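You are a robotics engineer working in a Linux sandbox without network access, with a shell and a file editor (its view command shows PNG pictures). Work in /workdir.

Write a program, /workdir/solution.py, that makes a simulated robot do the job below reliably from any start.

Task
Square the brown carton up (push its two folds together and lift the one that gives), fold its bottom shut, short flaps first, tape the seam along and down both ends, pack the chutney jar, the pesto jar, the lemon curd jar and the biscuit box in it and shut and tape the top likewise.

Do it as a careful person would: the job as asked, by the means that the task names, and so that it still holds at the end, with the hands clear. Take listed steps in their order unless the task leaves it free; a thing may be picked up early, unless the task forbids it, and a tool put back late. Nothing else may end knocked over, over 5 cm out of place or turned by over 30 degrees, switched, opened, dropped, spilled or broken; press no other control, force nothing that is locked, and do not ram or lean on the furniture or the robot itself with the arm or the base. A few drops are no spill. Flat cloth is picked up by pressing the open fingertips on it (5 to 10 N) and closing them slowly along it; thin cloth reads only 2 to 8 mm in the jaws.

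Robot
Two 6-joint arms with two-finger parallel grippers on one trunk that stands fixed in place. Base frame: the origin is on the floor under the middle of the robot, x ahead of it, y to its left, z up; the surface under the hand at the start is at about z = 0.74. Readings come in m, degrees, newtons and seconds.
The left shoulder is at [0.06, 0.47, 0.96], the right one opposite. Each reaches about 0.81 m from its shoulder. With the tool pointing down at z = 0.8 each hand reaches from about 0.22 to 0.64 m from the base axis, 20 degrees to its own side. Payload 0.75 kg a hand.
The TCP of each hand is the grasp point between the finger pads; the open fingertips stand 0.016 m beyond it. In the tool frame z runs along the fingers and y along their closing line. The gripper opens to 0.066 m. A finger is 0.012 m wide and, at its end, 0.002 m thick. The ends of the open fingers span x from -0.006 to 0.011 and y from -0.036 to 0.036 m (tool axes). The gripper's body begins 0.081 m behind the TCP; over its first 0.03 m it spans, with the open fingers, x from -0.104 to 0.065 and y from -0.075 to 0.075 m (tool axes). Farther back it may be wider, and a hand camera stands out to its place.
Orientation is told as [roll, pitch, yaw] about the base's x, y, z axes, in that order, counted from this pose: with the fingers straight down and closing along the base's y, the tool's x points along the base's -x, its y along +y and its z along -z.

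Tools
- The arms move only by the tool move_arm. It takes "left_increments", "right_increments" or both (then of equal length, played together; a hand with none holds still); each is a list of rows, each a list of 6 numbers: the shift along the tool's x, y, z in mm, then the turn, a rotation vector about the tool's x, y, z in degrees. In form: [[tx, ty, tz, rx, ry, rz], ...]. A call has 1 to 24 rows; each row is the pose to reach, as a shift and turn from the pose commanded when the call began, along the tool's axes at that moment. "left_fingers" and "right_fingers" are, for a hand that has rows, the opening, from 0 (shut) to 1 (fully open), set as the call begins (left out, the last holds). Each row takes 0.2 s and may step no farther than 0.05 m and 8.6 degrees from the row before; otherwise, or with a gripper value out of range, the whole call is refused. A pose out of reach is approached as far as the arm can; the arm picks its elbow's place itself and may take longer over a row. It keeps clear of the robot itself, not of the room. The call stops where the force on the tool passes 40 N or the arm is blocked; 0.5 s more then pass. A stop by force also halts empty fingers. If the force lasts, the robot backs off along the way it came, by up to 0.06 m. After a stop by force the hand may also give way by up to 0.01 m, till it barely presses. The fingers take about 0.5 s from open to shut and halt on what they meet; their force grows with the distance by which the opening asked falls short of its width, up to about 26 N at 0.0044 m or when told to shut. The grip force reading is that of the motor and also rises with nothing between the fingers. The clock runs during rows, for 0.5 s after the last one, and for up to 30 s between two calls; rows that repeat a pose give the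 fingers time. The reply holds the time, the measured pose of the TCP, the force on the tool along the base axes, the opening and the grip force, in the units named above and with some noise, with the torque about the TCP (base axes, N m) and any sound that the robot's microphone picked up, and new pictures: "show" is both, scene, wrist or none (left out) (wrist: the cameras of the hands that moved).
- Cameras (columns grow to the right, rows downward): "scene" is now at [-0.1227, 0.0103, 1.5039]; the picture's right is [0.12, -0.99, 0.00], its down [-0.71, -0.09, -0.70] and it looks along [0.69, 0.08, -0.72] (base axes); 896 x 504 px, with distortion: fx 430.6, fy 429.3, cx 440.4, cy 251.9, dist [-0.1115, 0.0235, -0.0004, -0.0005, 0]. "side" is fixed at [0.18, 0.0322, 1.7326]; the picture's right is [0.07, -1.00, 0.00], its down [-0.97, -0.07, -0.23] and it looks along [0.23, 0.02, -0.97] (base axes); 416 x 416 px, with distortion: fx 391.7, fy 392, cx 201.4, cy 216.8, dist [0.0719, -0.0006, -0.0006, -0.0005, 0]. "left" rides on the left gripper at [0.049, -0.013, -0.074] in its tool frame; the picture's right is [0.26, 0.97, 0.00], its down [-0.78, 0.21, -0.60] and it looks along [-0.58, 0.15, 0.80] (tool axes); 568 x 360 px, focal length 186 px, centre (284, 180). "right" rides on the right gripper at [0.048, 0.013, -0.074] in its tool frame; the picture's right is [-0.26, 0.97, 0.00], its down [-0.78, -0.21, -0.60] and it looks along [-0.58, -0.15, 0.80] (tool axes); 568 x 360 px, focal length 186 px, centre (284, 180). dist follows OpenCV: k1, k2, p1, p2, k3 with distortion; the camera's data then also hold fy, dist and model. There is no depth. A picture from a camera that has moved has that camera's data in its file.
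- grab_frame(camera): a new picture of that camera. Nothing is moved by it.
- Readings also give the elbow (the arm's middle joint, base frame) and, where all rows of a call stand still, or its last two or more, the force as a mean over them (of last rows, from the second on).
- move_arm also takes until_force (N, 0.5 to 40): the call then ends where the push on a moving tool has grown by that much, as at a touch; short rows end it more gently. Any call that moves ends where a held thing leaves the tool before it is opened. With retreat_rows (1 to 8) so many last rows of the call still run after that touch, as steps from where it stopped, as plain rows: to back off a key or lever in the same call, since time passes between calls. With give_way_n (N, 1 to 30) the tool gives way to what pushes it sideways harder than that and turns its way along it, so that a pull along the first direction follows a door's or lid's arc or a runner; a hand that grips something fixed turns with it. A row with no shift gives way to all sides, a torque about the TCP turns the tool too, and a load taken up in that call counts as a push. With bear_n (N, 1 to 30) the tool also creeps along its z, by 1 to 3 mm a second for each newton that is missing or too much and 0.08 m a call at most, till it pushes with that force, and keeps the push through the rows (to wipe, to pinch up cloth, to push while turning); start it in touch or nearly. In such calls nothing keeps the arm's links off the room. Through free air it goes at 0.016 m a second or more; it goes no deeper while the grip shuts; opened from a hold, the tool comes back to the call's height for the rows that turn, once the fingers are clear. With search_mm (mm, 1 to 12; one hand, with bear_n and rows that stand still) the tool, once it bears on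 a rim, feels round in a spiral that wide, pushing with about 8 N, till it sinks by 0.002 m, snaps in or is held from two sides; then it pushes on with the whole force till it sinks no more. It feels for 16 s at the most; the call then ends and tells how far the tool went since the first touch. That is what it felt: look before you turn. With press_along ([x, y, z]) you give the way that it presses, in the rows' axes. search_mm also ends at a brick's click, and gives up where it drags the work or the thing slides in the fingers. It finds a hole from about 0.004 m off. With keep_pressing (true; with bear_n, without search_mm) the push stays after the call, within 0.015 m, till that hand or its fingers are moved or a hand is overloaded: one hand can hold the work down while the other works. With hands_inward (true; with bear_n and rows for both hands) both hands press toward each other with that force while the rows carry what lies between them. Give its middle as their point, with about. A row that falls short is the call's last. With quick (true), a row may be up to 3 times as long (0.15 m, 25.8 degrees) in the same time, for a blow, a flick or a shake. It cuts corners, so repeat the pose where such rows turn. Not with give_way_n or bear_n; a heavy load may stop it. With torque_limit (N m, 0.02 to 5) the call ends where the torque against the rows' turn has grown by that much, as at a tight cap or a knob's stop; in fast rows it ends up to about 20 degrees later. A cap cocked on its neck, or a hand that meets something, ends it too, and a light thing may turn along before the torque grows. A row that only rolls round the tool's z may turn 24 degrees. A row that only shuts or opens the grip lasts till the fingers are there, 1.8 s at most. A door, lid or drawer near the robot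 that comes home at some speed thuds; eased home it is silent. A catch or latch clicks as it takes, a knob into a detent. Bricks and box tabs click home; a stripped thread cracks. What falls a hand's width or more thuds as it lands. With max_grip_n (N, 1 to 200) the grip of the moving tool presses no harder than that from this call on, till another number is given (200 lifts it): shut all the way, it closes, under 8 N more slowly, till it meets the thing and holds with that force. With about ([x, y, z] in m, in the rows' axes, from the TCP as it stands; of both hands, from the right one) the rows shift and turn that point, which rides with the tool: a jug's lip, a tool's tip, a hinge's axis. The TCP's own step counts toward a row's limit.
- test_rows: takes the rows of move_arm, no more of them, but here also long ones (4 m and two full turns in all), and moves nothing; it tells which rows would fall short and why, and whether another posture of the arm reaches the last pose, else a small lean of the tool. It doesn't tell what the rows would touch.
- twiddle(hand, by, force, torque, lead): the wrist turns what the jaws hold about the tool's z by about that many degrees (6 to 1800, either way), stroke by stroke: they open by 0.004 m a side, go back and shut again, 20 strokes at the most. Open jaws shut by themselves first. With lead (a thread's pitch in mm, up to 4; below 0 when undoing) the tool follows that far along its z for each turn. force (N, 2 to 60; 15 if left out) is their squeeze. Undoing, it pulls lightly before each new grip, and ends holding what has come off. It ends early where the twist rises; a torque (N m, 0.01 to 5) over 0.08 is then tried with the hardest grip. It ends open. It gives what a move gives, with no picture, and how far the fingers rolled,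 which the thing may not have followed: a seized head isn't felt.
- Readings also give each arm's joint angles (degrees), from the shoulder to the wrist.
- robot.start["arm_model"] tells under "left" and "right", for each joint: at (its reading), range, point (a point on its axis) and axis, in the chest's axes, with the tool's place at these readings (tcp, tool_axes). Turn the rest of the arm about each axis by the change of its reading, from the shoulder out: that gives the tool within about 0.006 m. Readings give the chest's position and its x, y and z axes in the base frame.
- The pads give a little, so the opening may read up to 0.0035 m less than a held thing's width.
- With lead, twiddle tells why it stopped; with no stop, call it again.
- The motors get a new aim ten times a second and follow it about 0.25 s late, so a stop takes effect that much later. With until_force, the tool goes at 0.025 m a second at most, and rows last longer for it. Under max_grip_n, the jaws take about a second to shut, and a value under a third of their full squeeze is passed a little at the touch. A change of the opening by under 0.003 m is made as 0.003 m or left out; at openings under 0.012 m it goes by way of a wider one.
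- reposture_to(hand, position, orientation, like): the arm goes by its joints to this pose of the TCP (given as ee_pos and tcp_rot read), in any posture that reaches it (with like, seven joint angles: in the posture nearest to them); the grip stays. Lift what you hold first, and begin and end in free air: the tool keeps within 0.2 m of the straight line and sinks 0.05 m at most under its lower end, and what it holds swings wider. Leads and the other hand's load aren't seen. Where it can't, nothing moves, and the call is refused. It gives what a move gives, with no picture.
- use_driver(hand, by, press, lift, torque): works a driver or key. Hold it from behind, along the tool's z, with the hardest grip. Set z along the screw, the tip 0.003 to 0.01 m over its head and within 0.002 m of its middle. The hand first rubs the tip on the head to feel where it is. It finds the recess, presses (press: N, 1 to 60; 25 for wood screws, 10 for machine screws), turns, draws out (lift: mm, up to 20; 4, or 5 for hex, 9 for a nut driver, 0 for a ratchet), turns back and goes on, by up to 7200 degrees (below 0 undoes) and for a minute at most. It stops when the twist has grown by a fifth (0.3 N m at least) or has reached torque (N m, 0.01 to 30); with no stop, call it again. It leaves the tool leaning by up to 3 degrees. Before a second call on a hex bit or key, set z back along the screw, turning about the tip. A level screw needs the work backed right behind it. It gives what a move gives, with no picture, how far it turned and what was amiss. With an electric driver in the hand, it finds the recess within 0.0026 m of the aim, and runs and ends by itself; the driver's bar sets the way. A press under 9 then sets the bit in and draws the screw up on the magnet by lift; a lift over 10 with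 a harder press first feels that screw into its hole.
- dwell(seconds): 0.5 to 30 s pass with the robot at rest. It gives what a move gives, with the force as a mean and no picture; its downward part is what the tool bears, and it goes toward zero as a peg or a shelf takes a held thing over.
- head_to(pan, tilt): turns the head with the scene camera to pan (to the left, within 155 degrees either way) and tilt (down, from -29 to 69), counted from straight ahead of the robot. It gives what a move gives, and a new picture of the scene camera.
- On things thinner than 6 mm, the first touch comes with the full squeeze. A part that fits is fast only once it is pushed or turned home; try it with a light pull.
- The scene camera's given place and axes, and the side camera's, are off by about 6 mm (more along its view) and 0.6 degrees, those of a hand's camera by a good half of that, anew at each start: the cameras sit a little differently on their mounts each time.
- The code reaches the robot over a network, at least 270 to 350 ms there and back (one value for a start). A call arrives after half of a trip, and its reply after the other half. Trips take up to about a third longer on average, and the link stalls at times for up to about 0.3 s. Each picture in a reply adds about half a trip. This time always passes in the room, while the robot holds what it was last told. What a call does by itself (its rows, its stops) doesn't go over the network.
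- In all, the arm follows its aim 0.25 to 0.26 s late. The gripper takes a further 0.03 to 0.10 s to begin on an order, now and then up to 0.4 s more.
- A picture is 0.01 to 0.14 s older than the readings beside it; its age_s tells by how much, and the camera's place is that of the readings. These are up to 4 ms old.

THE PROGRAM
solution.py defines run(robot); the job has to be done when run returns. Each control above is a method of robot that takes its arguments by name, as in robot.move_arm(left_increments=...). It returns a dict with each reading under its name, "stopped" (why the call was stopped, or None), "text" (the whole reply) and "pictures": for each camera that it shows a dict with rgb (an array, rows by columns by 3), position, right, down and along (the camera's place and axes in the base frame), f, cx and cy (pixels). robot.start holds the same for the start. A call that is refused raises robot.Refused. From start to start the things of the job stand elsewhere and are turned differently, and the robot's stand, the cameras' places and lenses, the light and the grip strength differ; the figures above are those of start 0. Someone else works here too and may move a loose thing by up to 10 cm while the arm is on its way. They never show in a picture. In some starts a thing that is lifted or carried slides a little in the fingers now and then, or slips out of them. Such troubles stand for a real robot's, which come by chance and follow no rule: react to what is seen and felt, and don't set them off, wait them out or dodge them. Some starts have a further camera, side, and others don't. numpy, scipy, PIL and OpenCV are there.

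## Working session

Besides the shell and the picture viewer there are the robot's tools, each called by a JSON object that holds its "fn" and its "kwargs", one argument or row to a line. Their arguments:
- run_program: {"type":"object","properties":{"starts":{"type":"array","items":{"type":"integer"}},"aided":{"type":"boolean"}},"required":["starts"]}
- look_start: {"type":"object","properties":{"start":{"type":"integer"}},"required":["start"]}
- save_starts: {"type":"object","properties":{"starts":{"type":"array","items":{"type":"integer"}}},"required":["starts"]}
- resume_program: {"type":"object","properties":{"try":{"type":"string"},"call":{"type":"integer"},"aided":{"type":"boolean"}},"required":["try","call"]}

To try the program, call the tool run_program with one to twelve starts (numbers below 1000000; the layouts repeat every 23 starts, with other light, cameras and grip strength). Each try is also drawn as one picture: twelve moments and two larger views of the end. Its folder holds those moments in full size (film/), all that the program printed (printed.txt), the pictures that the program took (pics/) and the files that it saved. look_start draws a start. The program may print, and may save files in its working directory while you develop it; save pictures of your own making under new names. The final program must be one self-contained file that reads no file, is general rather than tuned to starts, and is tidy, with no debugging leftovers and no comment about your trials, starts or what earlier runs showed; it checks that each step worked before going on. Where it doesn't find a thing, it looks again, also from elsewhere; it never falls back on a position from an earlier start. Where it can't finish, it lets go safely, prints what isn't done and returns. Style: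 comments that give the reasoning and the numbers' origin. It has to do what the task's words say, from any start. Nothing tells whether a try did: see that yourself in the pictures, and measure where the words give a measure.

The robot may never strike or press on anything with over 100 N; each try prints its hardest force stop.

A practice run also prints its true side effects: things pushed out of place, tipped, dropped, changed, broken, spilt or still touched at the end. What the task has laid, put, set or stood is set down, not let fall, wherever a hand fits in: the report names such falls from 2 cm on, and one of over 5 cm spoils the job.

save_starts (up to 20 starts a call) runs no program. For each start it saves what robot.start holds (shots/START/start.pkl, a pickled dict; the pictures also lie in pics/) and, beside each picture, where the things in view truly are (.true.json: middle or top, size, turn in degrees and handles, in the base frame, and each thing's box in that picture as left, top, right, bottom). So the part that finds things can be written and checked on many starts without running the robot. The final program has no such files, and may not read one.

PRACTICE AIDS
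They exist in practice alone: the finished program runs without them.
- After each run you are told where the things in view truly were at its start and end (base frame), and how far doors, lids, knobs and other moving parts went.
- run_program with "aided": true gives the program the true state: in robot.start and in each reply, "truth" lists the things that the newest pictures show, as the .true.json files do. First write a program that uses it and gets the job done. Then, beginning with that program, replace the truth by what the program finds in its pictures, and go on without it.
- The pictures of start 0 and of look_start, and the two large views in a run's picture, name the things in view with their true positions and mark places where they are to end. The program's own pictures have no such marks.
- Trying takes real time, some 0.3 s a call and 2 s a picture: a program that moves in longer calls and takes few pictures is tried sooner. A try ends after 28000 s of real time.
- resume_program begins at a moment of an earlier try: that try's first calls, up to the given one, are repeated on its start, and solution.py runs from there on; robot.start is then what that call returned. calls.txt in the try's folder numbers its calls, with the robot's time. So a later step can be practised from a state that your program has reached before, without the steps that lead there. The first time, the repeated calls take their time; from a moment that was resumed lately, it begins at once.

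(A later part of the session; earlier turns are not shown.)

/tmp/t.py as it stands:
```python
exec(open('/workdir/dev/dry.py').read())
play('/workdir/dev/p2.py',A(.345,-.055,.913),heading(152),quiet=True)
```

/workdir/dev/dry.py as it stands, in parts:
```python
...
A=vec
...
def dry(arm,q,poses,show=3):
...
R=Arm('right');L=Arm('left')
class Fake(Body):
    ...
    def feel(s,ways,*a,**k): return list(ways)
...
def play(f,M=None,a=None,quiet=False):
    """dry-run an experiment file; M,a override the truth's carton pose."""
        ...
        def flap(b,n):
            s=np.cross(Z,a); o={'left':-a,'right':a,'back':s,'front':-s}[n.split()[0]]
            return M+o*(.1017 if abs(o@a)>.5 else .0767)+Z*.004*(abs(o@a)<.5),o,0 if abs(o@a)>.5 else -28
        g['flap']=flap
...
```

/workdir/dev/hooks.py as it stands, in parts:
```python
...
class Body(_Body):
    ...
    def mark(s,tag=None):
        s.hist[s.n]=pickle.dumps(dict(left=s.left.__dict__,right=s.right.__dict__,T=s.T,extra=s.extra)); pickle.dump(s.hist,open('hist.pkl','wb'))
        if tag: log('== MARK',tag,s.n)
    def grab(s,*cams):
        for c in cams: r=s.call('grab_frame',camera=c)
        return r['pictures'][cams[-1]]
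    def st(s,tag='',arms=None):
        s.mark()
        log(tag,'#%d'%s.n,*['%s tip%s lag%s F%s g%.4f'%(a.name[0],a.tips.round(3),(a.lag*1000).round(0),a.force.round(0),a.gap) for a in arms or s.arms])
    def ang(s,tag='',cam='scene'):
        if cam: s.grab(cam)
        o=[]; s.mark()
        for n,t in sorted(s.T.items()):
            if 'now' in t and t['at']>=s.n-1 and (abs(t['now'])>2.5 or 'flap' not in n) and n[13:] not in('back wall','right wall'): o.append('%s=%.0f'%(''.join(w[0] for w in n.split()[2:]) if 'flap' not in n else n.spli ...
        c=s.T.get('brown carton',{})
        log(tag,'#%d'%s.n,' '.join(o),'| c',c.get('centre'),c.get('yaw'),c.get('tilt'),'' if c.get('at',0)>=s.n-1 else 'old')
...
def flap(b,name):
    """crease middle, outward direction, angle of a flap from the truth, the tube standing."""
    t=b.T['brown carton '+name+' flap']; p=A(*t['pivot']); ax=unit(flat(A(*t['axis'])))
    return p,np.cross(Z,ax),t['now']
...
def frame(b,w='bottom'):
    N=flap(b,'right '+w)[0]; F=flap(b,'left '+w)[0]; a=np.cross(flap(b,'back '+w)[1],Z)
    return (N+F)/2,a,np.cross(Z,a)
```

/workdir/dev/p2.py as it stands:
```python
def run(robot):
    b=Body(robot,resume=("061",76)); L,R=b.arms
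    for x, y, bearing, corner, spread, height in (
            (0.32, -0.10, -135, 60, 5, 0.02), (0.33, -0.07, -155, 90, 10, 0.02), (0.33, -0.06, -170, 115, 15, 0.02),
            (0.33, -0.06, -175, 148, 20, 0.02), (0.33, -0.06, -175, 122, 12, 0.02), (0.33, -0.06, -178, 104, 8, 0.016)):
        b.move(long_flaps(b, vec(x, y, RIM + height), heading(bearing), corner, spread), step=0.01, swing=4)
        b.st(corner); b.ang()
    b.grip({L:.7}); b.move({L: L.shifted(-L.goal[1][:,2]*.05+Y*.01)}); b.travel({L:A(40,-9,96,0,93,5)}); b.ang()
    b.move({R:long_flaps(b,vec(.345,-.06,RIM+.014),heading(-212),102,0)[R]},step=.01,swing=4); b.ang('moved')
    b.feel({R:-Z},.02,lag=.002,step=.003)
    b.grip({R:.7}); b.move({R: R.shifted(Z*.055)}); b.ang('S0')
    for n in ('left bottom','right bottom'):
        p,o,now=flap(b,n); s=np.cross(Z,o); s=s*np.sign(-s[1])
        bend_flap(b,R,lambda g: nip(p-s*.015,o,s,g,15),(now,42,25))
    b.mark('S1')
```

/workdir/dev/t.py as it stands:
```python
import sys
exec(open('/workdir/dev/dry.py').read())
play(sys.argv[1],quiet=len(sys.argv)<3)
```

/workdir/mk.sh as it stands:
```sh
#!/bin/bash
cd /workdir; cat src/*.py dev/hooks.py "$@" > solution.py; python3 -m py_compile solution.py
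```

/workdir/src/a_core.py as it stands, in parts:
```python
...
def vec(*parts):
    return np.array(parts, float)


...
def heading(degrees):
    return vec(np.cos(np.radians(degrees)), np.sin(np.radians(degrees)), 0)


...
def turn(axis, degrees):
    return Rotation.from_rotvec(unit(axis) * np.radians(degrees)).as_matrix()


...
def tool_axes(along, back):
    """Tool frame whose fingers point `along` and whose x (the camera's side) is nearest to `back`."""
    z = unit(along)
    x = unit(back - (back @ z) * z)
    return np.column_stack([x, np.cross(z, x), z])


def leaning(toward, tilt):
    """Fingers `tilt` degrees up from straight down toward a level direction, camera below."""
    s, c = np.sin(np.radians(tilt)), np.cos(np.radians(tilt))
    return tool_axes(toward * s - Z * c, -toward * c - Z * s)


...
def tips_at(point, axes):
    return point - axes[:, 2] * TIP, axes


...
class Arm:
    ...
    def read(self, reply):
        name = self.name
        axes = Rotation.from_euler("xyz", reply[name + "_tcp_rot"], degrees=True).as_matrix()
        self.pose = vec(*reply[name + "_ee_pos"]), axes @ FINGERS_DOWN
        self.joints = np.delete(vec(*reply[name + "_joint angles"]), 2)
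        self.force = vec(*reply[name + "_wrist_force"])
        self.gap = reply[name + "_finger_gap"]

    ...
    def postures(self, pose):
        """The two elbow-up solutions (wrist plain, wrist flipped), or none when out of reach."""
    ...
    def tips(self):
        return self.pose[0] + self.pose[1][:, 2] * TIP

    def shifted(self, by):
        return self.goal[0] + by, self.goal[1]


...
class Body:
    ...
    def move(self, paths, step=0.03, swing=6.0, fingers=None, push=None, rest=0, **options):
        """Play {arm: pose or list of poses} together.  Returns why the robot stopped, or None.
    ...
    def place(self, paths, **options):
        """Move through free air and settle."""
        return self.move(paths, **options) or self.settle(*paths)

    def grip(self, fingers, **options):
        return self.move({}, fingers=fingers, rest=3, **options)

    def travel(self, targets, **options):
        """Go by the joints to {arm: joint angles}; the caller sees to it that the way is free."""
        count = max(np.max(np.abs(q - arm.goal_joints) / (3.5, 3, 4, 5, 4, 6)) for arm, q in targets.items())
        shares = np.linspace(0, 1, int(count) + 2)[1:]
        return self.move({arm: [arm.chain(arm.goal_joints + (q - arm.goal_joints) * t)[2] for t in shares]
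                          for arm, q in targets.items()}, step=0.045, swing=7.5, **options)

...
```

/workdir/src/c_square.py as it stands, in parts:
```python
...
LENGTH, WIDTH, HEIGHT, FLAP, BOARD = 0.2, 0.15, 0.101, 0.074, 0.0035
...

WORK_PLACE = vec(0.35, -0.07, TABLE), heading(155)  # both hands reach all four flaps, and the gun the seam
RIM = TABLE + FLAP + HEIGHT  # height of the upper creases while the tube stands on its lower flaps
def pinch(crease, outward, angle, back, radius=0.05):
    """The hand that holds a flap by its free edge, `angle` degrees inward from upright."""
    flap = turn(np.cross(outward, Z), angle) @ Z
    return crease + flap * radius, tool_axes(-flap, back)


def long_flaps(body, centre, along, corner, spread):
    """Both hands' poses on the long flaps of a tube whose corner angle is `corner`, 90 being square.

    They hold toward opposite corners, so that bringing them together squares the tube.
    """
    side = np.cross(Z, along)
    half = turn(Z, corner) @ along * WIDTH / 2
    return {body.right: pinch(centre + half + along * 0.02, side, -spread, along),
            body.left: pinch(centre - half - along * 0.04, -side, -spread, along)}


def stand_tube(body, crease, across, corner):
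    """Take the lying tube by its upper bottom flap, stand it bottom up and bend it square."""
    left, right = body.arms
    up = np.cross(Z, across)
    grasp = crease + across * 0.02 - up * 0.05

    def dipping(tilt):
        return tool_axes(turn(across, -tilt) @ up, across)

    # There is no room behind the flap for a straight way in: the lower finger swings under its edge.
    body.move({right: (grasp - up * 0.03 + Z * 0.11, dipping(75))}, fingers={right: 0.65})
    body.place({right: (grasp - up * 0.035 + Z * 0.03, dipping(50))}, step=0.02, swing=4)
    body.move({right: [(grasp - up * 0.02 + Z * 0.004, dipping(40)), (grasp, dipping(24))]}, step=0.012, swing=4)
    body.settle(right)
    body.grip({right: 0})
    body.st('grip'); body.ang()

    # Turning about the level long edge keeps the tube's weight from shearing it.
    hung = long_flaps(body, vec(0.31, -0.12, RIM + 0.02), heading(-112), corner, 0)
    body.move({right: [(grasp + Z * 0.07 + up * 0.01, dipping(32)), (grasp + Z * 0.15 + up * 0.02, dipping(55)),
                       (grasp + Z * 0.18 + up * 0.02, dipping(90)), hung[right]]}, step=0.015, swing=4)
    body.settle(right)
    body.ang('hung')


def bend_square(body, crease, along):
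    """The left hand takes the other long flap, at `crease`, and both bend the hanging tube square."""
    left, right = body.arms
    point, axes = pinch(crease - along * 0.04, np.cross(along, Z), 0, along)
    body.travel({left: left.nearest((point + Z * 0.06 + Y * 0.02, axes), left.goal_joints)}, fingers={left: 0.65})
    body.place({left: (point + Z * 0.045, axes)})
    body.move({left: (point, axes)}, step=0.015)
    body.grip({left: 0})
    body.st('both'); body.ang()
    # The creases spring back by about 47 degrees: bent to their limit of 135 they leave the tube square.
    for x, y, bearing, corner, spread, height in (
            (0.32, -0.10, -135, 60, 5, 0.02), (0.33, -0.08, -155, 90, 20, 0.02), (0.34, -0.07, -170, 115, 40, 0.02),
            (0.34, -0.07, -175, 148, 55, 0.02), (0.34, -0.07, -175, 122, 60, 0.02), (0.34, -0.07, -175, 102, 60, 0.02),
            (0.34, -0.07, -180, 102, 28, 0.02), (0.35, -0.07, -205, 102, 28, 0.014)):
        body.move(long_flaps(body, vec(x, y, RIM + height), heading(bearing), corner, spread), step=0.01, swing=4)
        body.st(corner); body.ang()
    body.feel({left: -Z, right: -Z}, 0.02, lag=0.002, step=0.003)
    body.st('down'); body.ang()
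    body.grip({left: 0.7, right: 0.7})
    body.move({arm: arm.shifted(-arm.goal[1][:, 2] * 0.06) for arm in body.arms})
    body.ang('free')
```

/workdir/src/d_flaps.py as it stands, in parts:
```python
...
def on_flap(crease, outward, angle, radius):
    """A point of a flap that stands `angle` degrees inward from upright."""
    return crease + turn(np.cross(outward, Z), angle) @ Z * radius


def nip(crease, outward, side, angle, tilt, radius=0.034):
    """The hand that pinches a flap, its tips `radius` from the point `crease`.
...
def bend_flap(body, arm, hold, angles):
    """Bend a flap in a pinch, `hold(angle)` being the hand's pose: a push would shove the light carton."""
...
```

```bash
cd /workdir && ./L && python3 dev/mont.py last scene 1.0 4 280,100,700,450 -12:
```

```text
/workdir/runs/068_start0/ 04:23
pinched #160 l tip[0.364 0.035 0.947] lag[-0. -1.  4.] F[-3.  3.  1.] g0.0023
 #161 leB=72 lw=87 riB=79 | c [0.387, 0.028, 0.867] 153.0 90 
bent #162 l tip[0.375 0.058 0.936] lag[-0. -1.  3.] F[ 1. -0.  2.] g0.0025
 #163 frB=-3 leB=72 lw=87 riB=79 | c [0.372, -0.004, 0.882] 154.0 45 
bent #164 l tip[0.36  0.026 0.953] lag[ 1.  1. -2.] F[-7. 13. -2.] g0.0025
 #165 frB=6 leB=72 lw=89 riB=79 | c [0.386, 0.025, 0.872] 152.0 92 
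left #168 leB=72 lw=88 riB=79 | c [0.388, 0.026, 0.866] 153.0 90 
straddle #175 l tip[0.4   0.056 0.968] lag[-0.  0.  2.] F[-7.  4. -0.] g0.0000 r tip[ 0.341 -0.06   0.911] lag[ 0. -1. -1.] F[1. 1. 8.] g0.0659
 #176 leB=92 lw=87 riB=94 | c [0.389, 0.026, 0.866] 153.0 90 
0 #178 l tip[0.384 0.029 0.974] lag[4. 3. 5.] F[-1.  3. -3.] g0.0000 r tip[ 0.341 -0.06   0.911] lag[ 0. -1. -1.] F[1. 0. 9.] g0.0659
 #179 frB=3 leB=93 lw=87 riB=95 | c [0.389, 0.026, 0.867] 153.0 90 
15 #180 l tip[0.383 0.02  0.977] lag[-2. -2.  1.] F[-5.  8. -0.] g0.0000 r tip[ 0.341 -0.06   0.911] lag[-0. -1. -1.] F[-0. -0. 10.] g0.0659
 #181 frB=8 leB=93 lw=87 riB=96 | c [0.388, 0.025, 0.868] 153.0 91 
30 #182 l tip[0.382 0.011 0.972] lag[-7. -6.  2.] F[-5.  9.  1.] g0.0000 r tip[ 0.341 -0.06   0.911] lag[-0. -1. -1.] F[-0. -1.  8.] g0.0659
 #183 baB=5 baT=3 frB=12 leB=94 lw=87 riB=96 | c [0.386, 0.021, 0.87] 153.0 91 
45 #184 l tip[0.384 0.003 0.963] lag[-16. -11.   2.] F[-4. 11.  2.] g0.0000 r tip[ 0.341 -0.061  0.91 ] lag[ 0. -0. -0.] F[-1. -2.  6.] g0.0659
 #185 baB=9 baT=7 frB=14 leB=94 lw=87 riB=97 | c [0.384, 0.016, 0.87] 153.0 92 
60 #186 l tip[ 0.379 -0.007  0.951] lag[-16. -11.   2.] F[1. 5. 3.] g0.0000 r tip[ 0.341 -0.061  0.909] lag[0. 1. 1.] F[-1. -2.  6.] g0.0659
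 #187 baT=3 frB=7 leB=95 lw=87 riB=98 | c [0.375, -0.017, 0.867] 147.0 90 
off #189 leB=86 lw=88 riB=79 | c [0.364, -0.026, 0.866] 149.0 90 
75 #190 l tip[ 0.357 -0.025  0.932] lag[2. 1. 7.] F[-7.  7. -1.] g0.0000 r tip[ 0.332 -0.078  1.011] lag[ 0. -0. -1.] F[-1.  1. -4.] g0.0659
 #191 leB=84 lw=88 riB=79 | c [0.358, -0.032, 0.866] 150.0 90 
90 #192 l tip[ 0.357 -0.025  0.913] lag[ 1. -3.  9.] F[-1.  0.  2.] g0.0000 r tip[ 0.332 -0.078  1.012] lag[ 0. -0. -2.] F[-0.  1. -4.] g0.0659
 #193 leB=84 lw=88 riB=79 | c [0.358, -0.032, 0.866] 150.0 90 
97 #194 l tip[ 0.356 -0.024  0.907] lag[ 1. -4.  8.] F[ 1. -2.  3.] g0.0000 r tip[ 0.332 -0.078  1.013] lag[ 0. -1. -3.] F[ 2.  2. -3.] g0.0659
 #195 leB=84 lw=88 riB=79 | c [0.358, -0.032, 0.866] 150.0 90 
/workdir/runs/068_start0 12 (1680, 1050)
```

View /workdir/v/m.png

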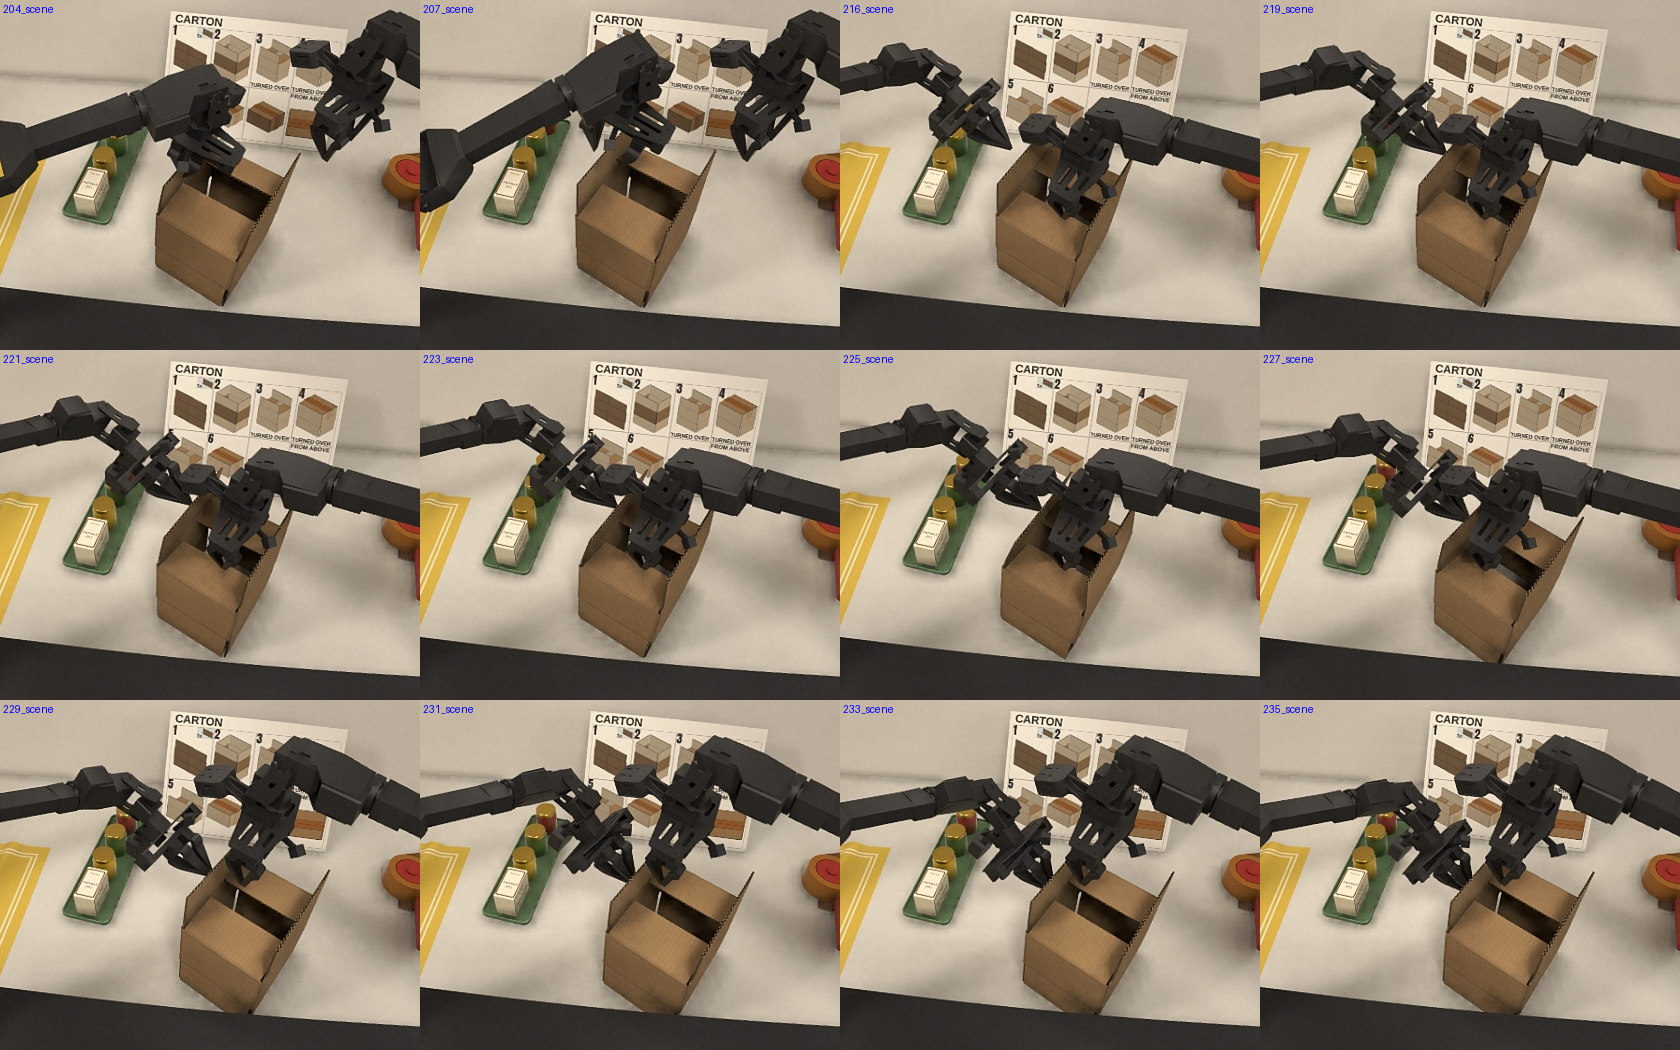

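```bash
cd /workdir
cat > dev/q2.py <<'E'
def run(robot):
    b=Body(robot,resume=("065",154)); L,R=b.arms
    M,a,s=frame(b); Lc=M-s*.0767+Z*.004; Rc=M+s*.0767+Z*.004
    H=lambda g,up=0: {L:nip(Lc+a*.02+Z*up,-s,a,g,0),R:nip(Rc+a*.02+Z*up,s,a,g,0)}
    b.move({R:R.shifted(s*.08+Z*.02)},fingers={L:.7,R:.7})
    b.travel({h:h.postures(p)[0] for h,p in H(-5,.055).items()})
    b.place(H(-1),step=.015); b.grip({L:0,R:0}); b.st(); b.ang()
    for g in (-25,-50,-20,8,0):
        b.move(H(g),step=.01,swing=4); b.st(g); b.ang()
    b.grip({L:.7,R:.7}); b.move(H(-5,.055)); b.ang('loose')
    M,a,s=frame(b); Lc=M-s*.0767+Z*.004; Rc=M+s*.0767+Z*.004
    down=turn(Z,-4)@tool_axes(-Z,s)
    def left(g,r=.062,l=60): return tips_at(on_flap(Lc,-s,g,r)+turn(np.cross(-s,Z),g)@-s*.006,tool_axes(s*np.sin(np.radians(l))-Z*np.cos(np.radians(l)),Z))
    b.move({L:L.shifted(Z*.01+Y*.1)},fingers={L:0})
    b.travel({L:L.postures((left(-25)[0]+Z*.04-s*.01,left(0)[1]))[0]})
    b.move({R:tips_at(M+s*.018+Z*.1,down)},fingers={R:1})
    b.place({R:tips_at(M+s*.018+Z*.035,down),L:left(-25)}); b.grab('right')
    b.move({R:tips_at(M+s*.018-Z*.001,down)},step=.01); b.st('straddle'); b.ang(); b.grab('right')
    for g in (0,15,30,45,60):
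        b.move({L:left(g)},step=.01,push={L:turn(np.cross(-s,Z),g)@s*3}); b.st(g); b.ang()
    if b.T['brown carton front bottom flap']['now']<35: return
    b.move({R:R.shifted(Z*.1+s*.02)}); b.ang('off')
    for g in (75,90,97):
        b.move({L:left(g,l=45)},step=.01,push={L:turn(np.cross(-s,Z),g)@s*4}); b.st(g); b.ang()
E
python3 dev/t.py dev/q2.py ; ./mk.sh dev/q2.py
```

```text
r    49    -8   137    79    13     0 [ 0.29  -0.13   0.939] room 41 q5 13 step 26 rad 0.25 low 0.911 <<<<
r    54     2   108     5    50    76 [ 0.296 -0.117  0.949] room 44 q5 14 step 27 rad 0.26 low 0.914 <<<<
```

```bash
cd /workdir && sed -i 's/R:nip(Rc+a\*.02+Z\*up,s,a,g,0)/R:nip(Rc-a*.0+Z*up,s,a,g,18)/; s/(-25,-50,-20,8,0)/(-25,-46,-20,8,0)/' dev/q2.py && python3 dev/t.py dev/q2.py v | head -20; ./mk.sh dev/q2.py
```

```text
r    50     9    82     3    80   -13 [ 0.335 -0.127  1.032] room 44 q5 80 step 8 rad 0.40 low 1.018 
l    78    17    82   -33    64    65 [ 0.266 -0.01   1.013] room 53 q5 64 step 0 rad 0.44 low 1.013 
l    53    37    43     4    98    30 [0.365 0.036 1.006] room 28 q5 65 step 2 rad 0.45 low 1.001 
r    62    10    86   -18    78    90 [ 0.318 -0.118  1.006] room 46 q5 78 step 6 rad 0.40 low 1.003 
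l    55    38    52     1    90    31 [0.364 0.034 0.951] room 30 q5 90 step 3 rad 0.52 low 0.950 
r    63    15    90   -19    74    92 [ 0.319 -0.115  0.951] room 49 q5 74 step 1 rad 0.41 low 0.950 
l    44    28    73    25    72    14 [0.37  0.046 0.948] room 35 q5 72 step 4 rad 0.49 low 0.933 
r    62    -0   115   -25    42   105 [ 0.313 -0.128  0.948] room 57 q5 42 step 5 rad 0.33 low 0.933 
l    36    27    85    50    67    -9 [0.374 0.055 0.941] room 43 q5 67 step 4 rad 0.47 low 0.915 
r    61    -7   135   -69    15   154 [ 0.309 -0.137  0.941] room 21 q5 15 step 17 rad 0.26 low 0.915 <<<<
l    47    29    69    19    75    18 [0.369 0.044 0.949] room 41 q5 67 step 5 rad 0.47 low 0.917 
r    62     2   110   -22    48   102 [ 0.314 -0.126  0.949] room 38 q5 19 step 18 rad 0.27 low 0.917 <<<<
l    58    44    40    -7   100    33 [0.362 0.029 0.951] room 26 q5 77 step 6 rad 0.50 low 0.939 
r    63    23    79   -18    86    88 [ 0.321 -0.111  0.951] room 40 q5 54 step 5 rad 0.37 low 0.939 
l    55    38    50     0    91    31 [0.364 0.033 0.951] room 29 q5 91 step 6 rad 0.53 low 0.948 
r    63    16    88   -19    75    92 [ 0.319 -0.115  0.951] room 46 q5 75 step 5 rad 0.43 low 0.948 
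l    53    37    43     4    98    30 [0.365 0.036 1.006] room 28 q5 95 step 4 rad 0.52 low 0.977 
r    62    10    86   -18    78    90 [ 0.318 -0.118  1.006] room 48 q5 77 step 3 rad 0.41 low 0.977 
l    45    17    73     5    89    21 [0.365 0.136 1.016] room 32 q5 89 step 10 rad 0.45 low 1.005 
l    30    27    79    62    78    79 [0.399 0.063 1.011] room 38 q5 78 step 2 rad 0.45 low 0.971 
```

```bash
cd /workdir && sed -i 's/s,a,g,18)/s,a,g,-15)/' dev/q2.py && python3 dev/t.py dev/q2.py ; ./mk.sh dev/q2.py
```

```text
(no output)
```

{"fn": "resume_program", "kwargs": {
  "try": "068_start0",
  "call": 154,
  "aided": true
}}

```text
start 0: the program ran to its end; ended at 260 s after 38 calls; force stops 0; side effects: carton right bottom is still touched; carton front bottom is still touched; carton left bottom is still touched; picture: runs/069_start0/film.png
truly, at the start (base frame, m): brown carton middle [0.358, 0.006, 0.742], turned -72.0 degrees; chutney jar middle [0.684, 0.192, 0.778], turned 73.0 degrees; brown carton inside top [0.316, -0.008, 0.818], turned -72.0 degrees; pesto jar middle [0.605, 0.204, 0.778], turned 82.0 degrees; lemon curd jar middle [0.526, 0.217, 0.778], turned 91.0 degrees; biscuit box middle [0.447, 0.229, 0.774], turned 81.0 degrees; brown carton back bottom flap middle [0.319, -0.164, 0.751], turned to 0.0 degrees (shut 90.0, open 0.0); brown carton back wall middle [0.404, -0.137, 0.751], turned to 178.0 degrees (shut 90.0, open 0.0); brown carton front bottom flap middle [0.274, -0.021, 0.742], turned to 0.0 degrees (shut 90.0, open 0.0); brown carton left bottom flap middle [0.27, 0.004, 0.748], turned to 0.0 degrees (shut 90.0, open 0.0); brown carton left wall middle [0.351, 0.03, 0.748], turned to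 2.0 degrees (shut 90.0, open 0.0); brown carton back top flap middle [0.488, -0.11, 0.751], turned to 0.0 degrees (shut 90.0, open 0.0); brown carton front top flap middle [0.443, 0.033, 0.742], turned to 0.0 degrees (shut 90.0, open 0.0); brown carton left top flap middle [0.432, 0.055, 0.748], turned to 0.0 degrees (shut 90.0, open 0.0); pantry tray middle [0.558, 0.212, 0.746], turned 81.0 degrees
truly, at the end (base frame, m): brown carton middle [0.39, -0.027, 0.866], turned 138.0 degrees; chutney jar middle [0.684, 0.192, 0.778], turned 73.0 degrees; brown carton inside top [0.338, -0.084, 0.911], turned 138.0 degrees; pesto jar middle [0.605, 0.204, 0.778], turned 82.0 degrees; lemon curd jar middle [0.526, 0.217, 0.778], turned 91.0 degrees; biscuit box middle [0.447, 0.229, 0.774], turned 81.0 degrees; brown carton front bottom flap middle [0.386, -0.031, 0.955], turned to 7.5 degrees (shut 90.0, open 0.0); brown carton right bottom flap middle [0.293, -0.042, 0.906], turned to 100.4 degrees (shut 90.0, open 0.0); brown carton left bottom flap middle [0.388, -0.13, 0.924], turned to 73.0 degrees (shut 90.0, open 0.0); brown carton right wall middle [0.264, -0.018, 0.866], turned to 91.9 degrees (shut 90.0, open 0.0); brown carton back bottom flap middle [0.289, -0.147, 0.955], turned to -4.5 degrees (shut 90.0, open 0.0); brown carton back wall middle [0.291, -0.144, 0.866], turned to 88.1 degrees (shut 90.0, open 0.0); brown carton left wall middle [0.416, -0.154, 0.866], turned to 91.8 degrees (shut 90.0, open 0.0); brown carton front top flap middle [0.389, -0.027, 0.778], turned to 0.7 degrees (shut 90.0, open 0.0); brown carton right top flap middle [0.265, -0.018, 0.782], turned to 1.3 degrees (shut 90.0, open 0.0); brown carton back top flap middle [0.291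, -0.144, 0.778], turned to 1.3 degrees (shut 90.0, open 0.0)
truly, parts that move: brown carton back bottom flap turns from 90 (shut) to 0 (open) degrees: 0 at the start, -43.1 to 4.7 on the way, -4.5 at the end; brown carton back wall turns from 90 (shut) to 0 (open) degrees: 178 at the start, 87.6 to 178 on the way, 88.1 at the end; brown carton front bottom flap turns from 90 (shut) to 0 (open) degrees: 0 at the start, -43.6 to 10.8 on the way, 7.5 at the end; brown carton left bottom flap turns from 90 (shut) to 0 (open) degrees: 0 at the start, 0 to 86.7 on the way, 73 at the end; brown carton left wall turns from 90 (shut) to 0 (open) degrees: 2 at the start, 2 to 92.4 on the way, 91.8 at the end; brown carton back top flap turns from 90 (shut) to 0 (open) degrees: 0 at the start, -0.1 to 1.4 on the way, 1.3 at the end; brown carton front top flap turns from 90 (shut) to 0 (open) degrees: 0 at the start, 0 to 1.5 on the way, 0.7 at the end; brown carton left top flap turns from 90 (shut) to 0 (open) degrees: 0 at the start, -1.1 to 0 on the way, -1.1 at the end
```

```bash
cd /workdir && ./L && python3 dev/mont.py last scene 1.0 4 280,100,700,450 -12:
```

```text
/workdir/runs/069_start0/ 04:26
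 #159 l tip[0.365 0.034 0.948] lag[-1. -0.  3.] F[ 4. -5.  4.] g0.0027 r tip[ 0.318 -0.114  0.949] lag[ 1. -2.  2.] F[-0.  0.  2.] g0.0025
 #160 leB=72 lw=88 riB=79 | c [0.385, 0.03, 0.867] 156.0 90 
-25 #161 l tip[0.364 0.042 0.947] lag[6. 4. 1.] F[  7. -12.   0.] g0.0027 r tip[ 0.312 -0.126  0.947] lag[ 1. -2.  1.] F[ 6.  7. -2.] g0.0027
 #162 baB=-23 frB=-22 leB=72 lw=90 riB=79 | c [0.378, 0.027, 0.868] 155.0 90 
-46 #163 l tip[0.368 0.049 0.941] lag[ 6.  6. -1.] F[-1. -3.  4.] g0.0029 r tip[ 0.309 -0.135  0.942] lag[-0. -2. -1.] F[ 6.  8. -0.] g0.0027
 #164 baB=-43 frB=-44 leB=72 lw=90 riB=79 | c [0.378, 0.025, 0.868] 156.0 91 
-20 #165 l tip[0.368 0.042 0.949] lag[0. 1. 0.] F[-7.  6. -1.] g0.0025 r tip[ 0.315 -0.125  0.95 ] lag[-1. -1. -1.] F[-5. -3. -1.] g0.0025
 #166 baB=-21 frB=-20 leB=72 lw=90 riB=79 | c [0.384, 0.027, 0.869] 156.0 90 
8 #167 l tip[0.365 0.031 0.951] lag[-3. -2.  0.] F[-8. 15. -1.] g0.0025 r tip[ 0.326 -0.115  0.951] lag[-5.  4. -1.] F[-5. -9. -2.] g0.0025
 #168 baB=5 frB=6 leB=72 lw=91 riB=79 | c [0.388, 0.029, 0.87] 155.0 91 
0 #169 l tip[0.364 0.034 0.949] lag[-1. -1.  3.] F[  9. -14.   1.] g0.0025 r tip[ 0.319 -0.115  0.951] lag[ 0. -0.  0.] F[ 8.  8. -1.] g0.0025
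 #170 leB=72 lw=89 riB=79 | c [0.384, 0.029, 0.867] 156.0 90 
loose #173 baB=-4 frB=-4 leB=72 lw=89 riB=79 | c [0.385, 0.029, 0.866] 155.0 90 
straddle #180 l tip[0.397 0.058 0.968] lag[-1.  0.  3.] F[-1.  1.  1.] g0.0000 r tip[ 0.342 -0.054  0.914] lag[ 1. -2. -2.] F[0. 2. 5.] g0.0655
 #181 baB=-4 frB=-4 leB=86 lw=87 riB=93 | c [0.39, 0.026, 0.866] 155.0 90 
0 #183 l tip[0.383 0.032 0.977] lag[2. 2. 2.] F[-5.  6. -0.] g0.0000 r tip[ 0.342 -0.054  0.913] lag[ 1. -2. -1.] F[1. 1. 5.] g0.0655
 #184 baB=-4 leB=86 lw=87 riB=94 | c [0.39, 0.026, 0.866] 155.0 90 
15 #185 l tip[0.379 0.02  0.978] lag[-0.  0.  0.] F[-5.  8.  0.] g0.0000 r tip[ 0.342 -0.055  0.912] lag[ 1. -2. -0.] F[-1.  2.  5.] g0.0655
 #186 baB=-4 frB=11 leB=87 lw=88 riB=94 | c [0.389, 0.026, 0.867] 155.0 90 
30 #187 l tip[0.369 0.004 0.972] lag[3. 2. 2.] F[-6.  6.  1.] g0.0000 r tip[ 0.344 -0.056  0.912] lag[-0. -0.  0.] F[1. 0. 3.] g0.0659
 #188 baB=-4 frB=8 leB=75 lw=89 riB=95 | c [0.394, -0.011, 0.867] 144.0 90 
45 #189 l tip[ 0.367 -0.007  0.962] lag[-0.  1.  3.] F[-7.  7.  2.] g0.0000 r tip[ 0.344 -0.057  0.911] lag[-0. -0.  1.] F[-1. -0.  4.] g0.0659
 #190 baB=-4 frB=8 leB=72 lw=92 riB=95 | c [0.388, -0.021, 0.867] 139.0 90 
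60 #191 l tip[ 0.371 -0.013  0.956] lag[-9. -4. -3.] F[-4.  9.  6.] g0.0000 r tip[ 0.345 -0.059  0.908] lag[-1.  2.  5.] F[-2. -4. -1.] g0.0657
 #192 baB=-4 frB=8 leB=73 lw=92 riB=100 | c [0.39, -0.027, 0.866] 138.0 90 
/workdir/runs/069_start0 12 (1680, 1050)
```

View /workdir/v/m.png

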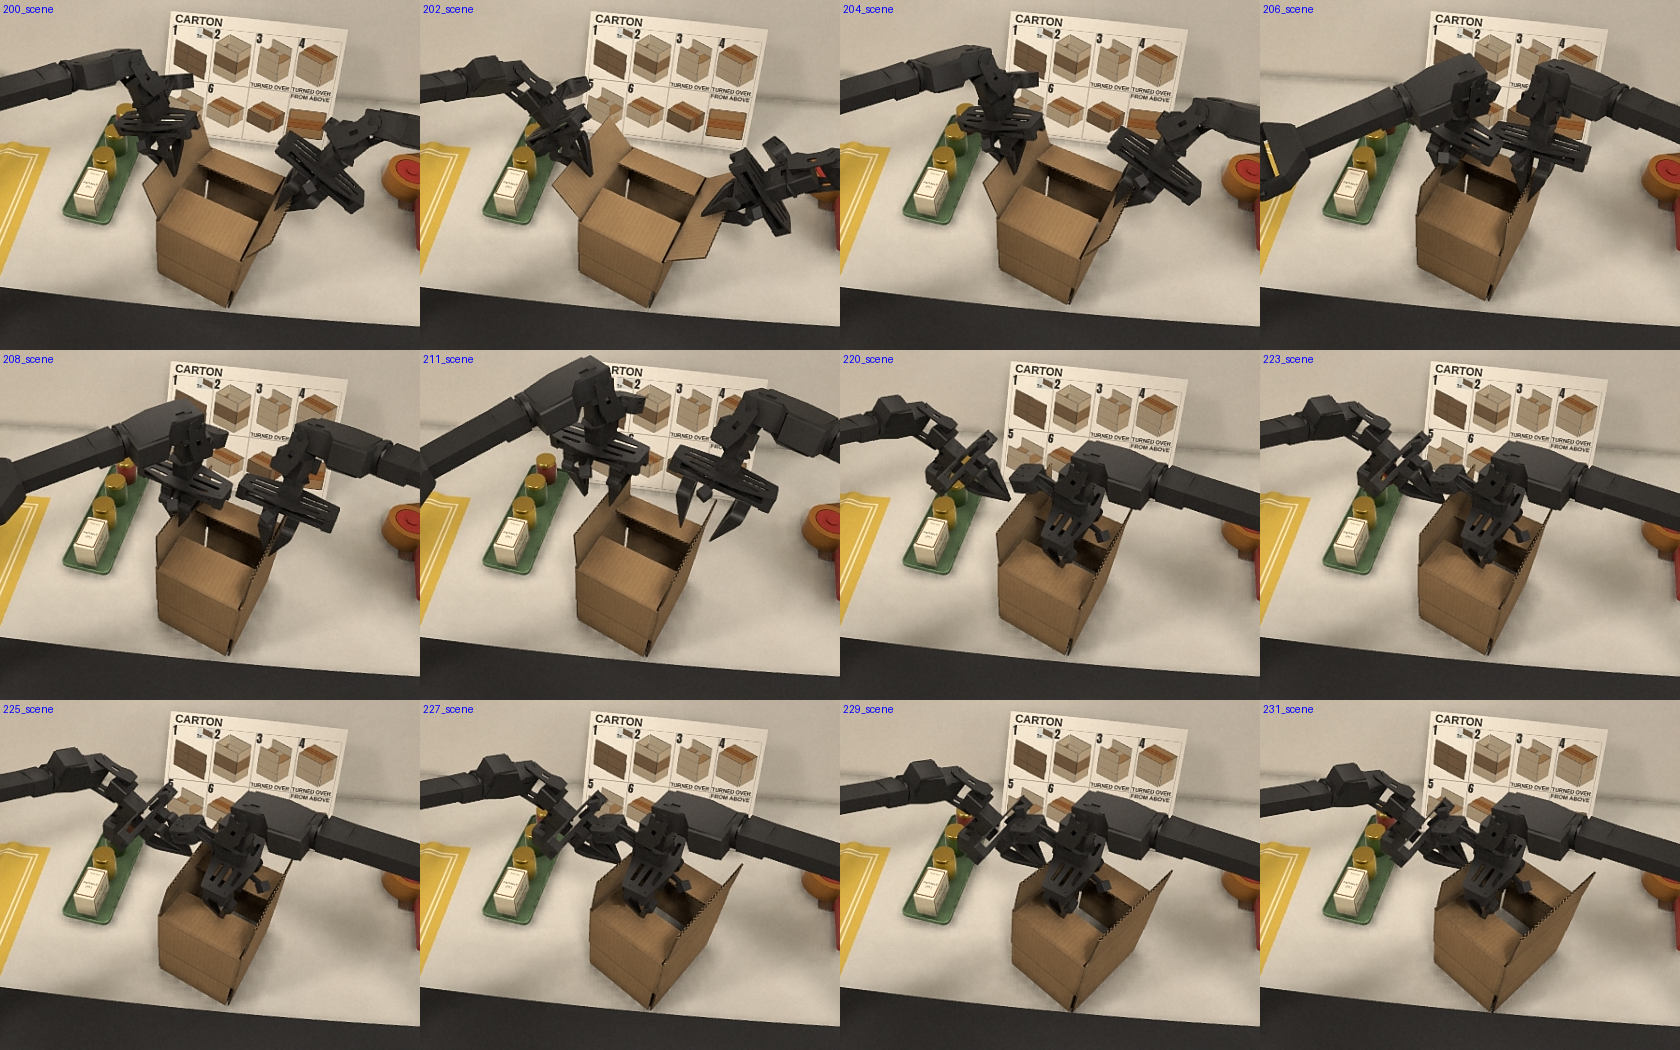

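```bash
cd /workdir
python3 - <<'E'
import re
s=open('src/c_square.py').read()
i=s.index('def long_flaps'); j=s.index('def stand_tube')
s=s[:i]+'''def long_flaps(body, centre, along, corner, spreads=(0, 0)):
    """Both hands' poses on the long flaps of a tube whose corner angle is `corner`, 90 being square.

    They hold toward opposite corners, so that bringing them together squares the tube.
    """
    side = np.cross(Z, along)
    half = turn(Z, corner) @ along * WIDTH / 2
    return {body.left: pinch(centre - half - along * 0.04, -side, -spreads[0], along),
            body.right: pinch(centre + half + along * 0.02, side, -spreads[1], along)}


'''+s[j:]
s=s.replace("heading(-112), corner, 0)","heading(-112), corner)")
i=s.index('    # The creases spring back by about 47')
s=s[:i]+'''    # The creases spring back by about 47 degrees: bent to their limit of 135 they leave the tube square.
    # A crease is stiff till it has once been bent by 20 degrees.  The left flap is loosened here, for a
    # push to fold it later; the right one stays stiff, for the short flaps to square the tube against.
    for x, y, yaw, corner, spreads in (
            (0.32, -0.10, -135, 60, (5, 5)), (0.33, -0.07, -155, 90, (20, 5)), (0.33, -0.06, -170, 115, (40, 5)),
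            (0.33, -0.06, -175, 148, (52, 5)), (0.33, -0.06, -175, 122, (30, 5)), (0.32, -0.05, -172, 104, (-8, 6))):
        body.move(long_flaps(body, vec(x, y, RIM + 0.02), heading(yaw), corner, spreads), step=0.01, swing=4)
        body.st(corner); body.ang()
    body.grip({left: 0.7})
    body.move({left: left.shifted(Z * 0.05 + Y * 0.03)})
    body.travel({left: PARKED})
    body.move({right: long_flaps(body, vec(0.345, -0.06, RIM + 0.014), heading(148), 102)[right]}, step=0.01, swing=4)
    body.feel({right: -Z}, 0.02, lag=0.002, step=0.003)
    body.grip({right: 0.7})
    body.move({right: right.shifted(Z * 0.055)})
    body.ang('free')
'''
s=s.replace("WORK_PLACE =","PARKED = vec(40, -9, 96, 0, 93, 5)  # either arm's joints with the hand high on its own side\nWORK_PLACE =")
open('src/c_square.py','w').write(s)
E
cat > dev/q3.py <<'E'
def run(robot):
    b=Body(robot,resume=("069",76)); L,R=b.arms
    for x, y, yaw, corner, spreads in (
            (0.32, -0.10, -135, 60, (5, 5)), (0.33, -0.07, -155, 90, (20, 5)), (0.33, -0.06, -170, 115, (40, 5)),
            (0.33, -0.06, -175, 148, (52, 5)), (0.33, -0.06, -175, 122, (30, 5)), (0.32, -0.05, -172, 104, (-8, 6))):
        b.move(long_flaps(b, vec(x, y, RIM + 0.02), heading(yaw), corner, spreads), step=0.01, swing=4)
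        b.st(corner); b.ang()
    b.grip({L:.7}); b.move({L: L.shifted(Z*.05+Y*.03)}); b.travel({L:PARKED}); b.ang()
    b.move({R:long_flaps(b,vec(.345,-.06,RIM+.014),heading(-212),102)[R]},step=.01,swing=4); b.ang('moved')
    b.feel({R:-Z},.02,lag=.002,step=.003)
    b.grip({R:.7}); b.move({R: R.shifted(Z*.055)}); b.ang('S0')
    for n in ('left bottom','right bottom'):
        p,o,now=flap(b,n); s=np.cross(Z,o); s=s*np.sign(-s[1])
        bend_flap(b,R,lambda g: nip(p-s*.015,o,s,g,15),(now,42,25))
    b.mark('S1')
    M,a,s=frame(b); N=M+a*.1017; F=M-a*.1017
    down=turn(Z,-4)@tool_axes(-Z,s)
    def right(g,r): return tips_at(on_flap(F,-a,g,r)+Z*.002+a*.0345+s*.015,down)
    def left(g,r=.05): return tips_at(on_flap(N,a,g,r)+turn(np.cross(a,Z),g)@a*.005,leaning(-a,40))
    b.move({R:(right(5,.058)[0]+Z*.045,down)},fingers={R:1,L:0})
    b.travel({L:L.postures((left(0,.06)[0]+Z*.03+a*.01,left(0)[1]))[0]})
    b.place({L:left(8),R:right(8,.058)},step=.015); b.st(); b.ang()
    for g,r in ((25,.058),(45,.058),(60,.058),(75,.058),(88,.058)):
        b.move({L:left(min(g*1.2,96)),R:right(g,r)},step=.01,push={L:-turn(np.cross(a,Z),g)@a*4,R:turn(np.cross(-a,Z),g)@a*4}); b.st(g); b.ang()
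    for k in range(5):
        hs=[h for h in b.arms if h.tips[2]>M[2]+.006]
        if not hs: break
        b.move({h:h.shifted(-Z*.005) for h in hs}); b.st('down'); b.ang()
    b.grab('right'); b.mark('S2')
E
python3 dev/t.py dev/q3.py ; ./mk.sh dev/q3.py
```

```text
Traceback (most recent call last):
  File "/workdir/dev/t.py", line 3, in <module>
    play(sys.argv[1],quiet=len(sys.argv)<3)
    ~~~~^^^^^^^^^^^^^^^^^^^^^^^^^^^^^^^^^^^
  File "<string>", line 64, in play
  File "<string>", line 21, in run
IndexError: list index out of range
```

```bash
cd /workdir && cat > dev/t.py <<'E'
import sys
exec(open('/workdir/dev/dry.py').read())
v=[a for a in sys.argv[2:] if ',' in a]
k={}
if v: x=[float(t) for t in v[0].split(',')]; k=dict(M=A(*x[:3]),a=heading(x[3]))
play(sys.argv[1],quiet='v' not in sys.argv[2:],**k)
E
sed -i 's/0 if abs(o@a)>.5 else -28/0/' dev/dry.py
python3 dev/t.py dev/q3.py .355,-.05,.913,157
```

```text
(no output)
```

{"fn": "resume_program", "kwargs": {
  "try": "069_start0",
  "call": 76,
  "aided": true
}}

```text
start 0: the program ran to its end; ended at 195 s after 63 calls; force stops 0; side effects: carton left bottom is still touched; carton right bottom is still touched; picture: runs/070_start0/film.png
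truly, at the start (base frame, m): brown carton middle [0.358, 0.006, 0.742], turned -72.0 degrees; chutney jar middle [0.684, 0.192, 0.778], turned 73.0 degrees; brown carton inside top [0.316, -0.008, 0.818], turned -72.0 degrees; pesto jar middle [0.605, 0.204, 0.778], turned 82.0 degrees; lemon curd jar middle [0.526, 0.217, 0.778], turned 91.0 degrees; biscuit box middle [0.447, 0.229, 0.774], turned 81.0 degrees; brown carton back bottom flap middle [0.319, -0.164, 0.751], turned to 0.0 degrees (shut 90.0, open 0.0); brown carton back wall middle [0.404, -0.137, 0.751], turned to 178.0 degrees (shut 90.0, open 0.0); brown carton front bottom flap middle [0.274, -0.021, 0.742], turned to 0.0 degrees (shut 90.0, open 0.0); brown carton left bottom flap middle [0.27, 0.004, 0.748], turned to 0.0 degrees (shut 90.0, open 0.0); brown carton left wall middle [0.351, 0.03, 0.748], turned to 2.0 degrees (shut 90.0, open 0.0); brown carton back top flap middle [0.488, -0.11, 0.751], turned to 0.0 degrees (shut 90.0, open 0.0); brown carton front top flap middle [0.443, 0.033, 0.742], turned to 0.0 degrees (shut 90.0, open 0.0); brown carton left top flap middle [0.432, 0.055, 0.748], turned to 0.0 degrees (shut 90.0, open 0.0); pantry tray middle [0.558, 0.212, 0.746], turned 81.0 degrees
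truly, at the end (base frame, m): brown carton middle [0.387, 0.011, 0.866], turned 152.0 degrees; chutney jar middle [0.684, 0.192, 0.778], turned 73.0 degrees; brown carton inside top [0.352, -0.057, 0.911], turned 152.0 degrees; pesto jar middle [0.605, 0.204, 0.778], turned 82.0 degrees; lemon curd jar middle [0.526, 0.217, 0.778], turned 91.0 degrees; biscuit box middle [0.447, 0.229, 0.774], turned 81.0 degrees; brown carton right bottom flap middle [0.29, -0.027, 0.903], turned to 105.1 degrees (shut 90.0, open 0.0); brown carton left bottom flap middle [0.406, -0.084, 0.913], turned to 90.1 degrees (shut 90.0, open 0.0); brown carton right wall middle [0.259, -0.008, 0.866], turned to 87.4 degrees (shut 90.0, open 0.0); brown carton back bottom flap middle [0.31, -0.123, 0.955], turned to -1.3 degrees (shut 90.0, open 0.0); brown carton front bottom flap middle [0.392, 0.019, 0.954], turned to -13.9 degrees (shut 90.0, open 0.0); brown carton back wall middle [0.31, -0.122, 0.866], turned to 92.6 degrees (shut 90.0, open 0.0); brown carton left wall middle [0.439, -0.103, 0.866], turned to 87.4 degrees (shut 90.0, open 0.0); brown carton right top flap middle [0.259, -0.008, 0.782], turned to 0.9 degrees (shut 90.0, open 0.0); brown carton back top flap middle [0.31, -0.122, 0.778], turned to 1.0 degrees (shut 90.0, open 0.0); brown carton front top flap middle [0.387, 0.01, 0.778], turned to 1.0 degrees (shut 90.0, open 0.0)
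truly, parts that move: brown carton back bottom flap turns from 90 (shut) to 0 (open) degrees: 0 at the start, -10.7 to 0.1 on the way, -1.3 at the end; brown carton back wall turns from 90 (shut) to 0 (open) degrees: 178 at the start, 45 to 178 on the way, 92.6 at the end; brown carton front bottom flap turns from 90 (shut) to 0 (open) degrees: 0 at the start, -40.7 to 2 on the way, -13.9 at the end; brown carton left bottom flap turns from 90 (shut) to 0 (open) degrees: 0 at the start, -1.4 to 90.1 on the way, 90.1 at the end; brown carton left wall turns from 90 (shut) to 0 (open) degrees: 2 at the start, 2 to 135 on the way, 87.4 at the end; brown carton back top flap turns from 90 (shut) to 0 (open) degrees: 0 at the start, -0.8 to 5 on the way, 1 at the end; brown carton front top flap turns from 90 (shut) to 0 (open) degrees: 0 at the start, -2.1 to 1.1 on the way, 1 at the end; brown carton left top flap turns from 90 (shut) to 0 (open) degrees: 0 at the start, -1.2 to 0 on the way, -1.1 at the end
```

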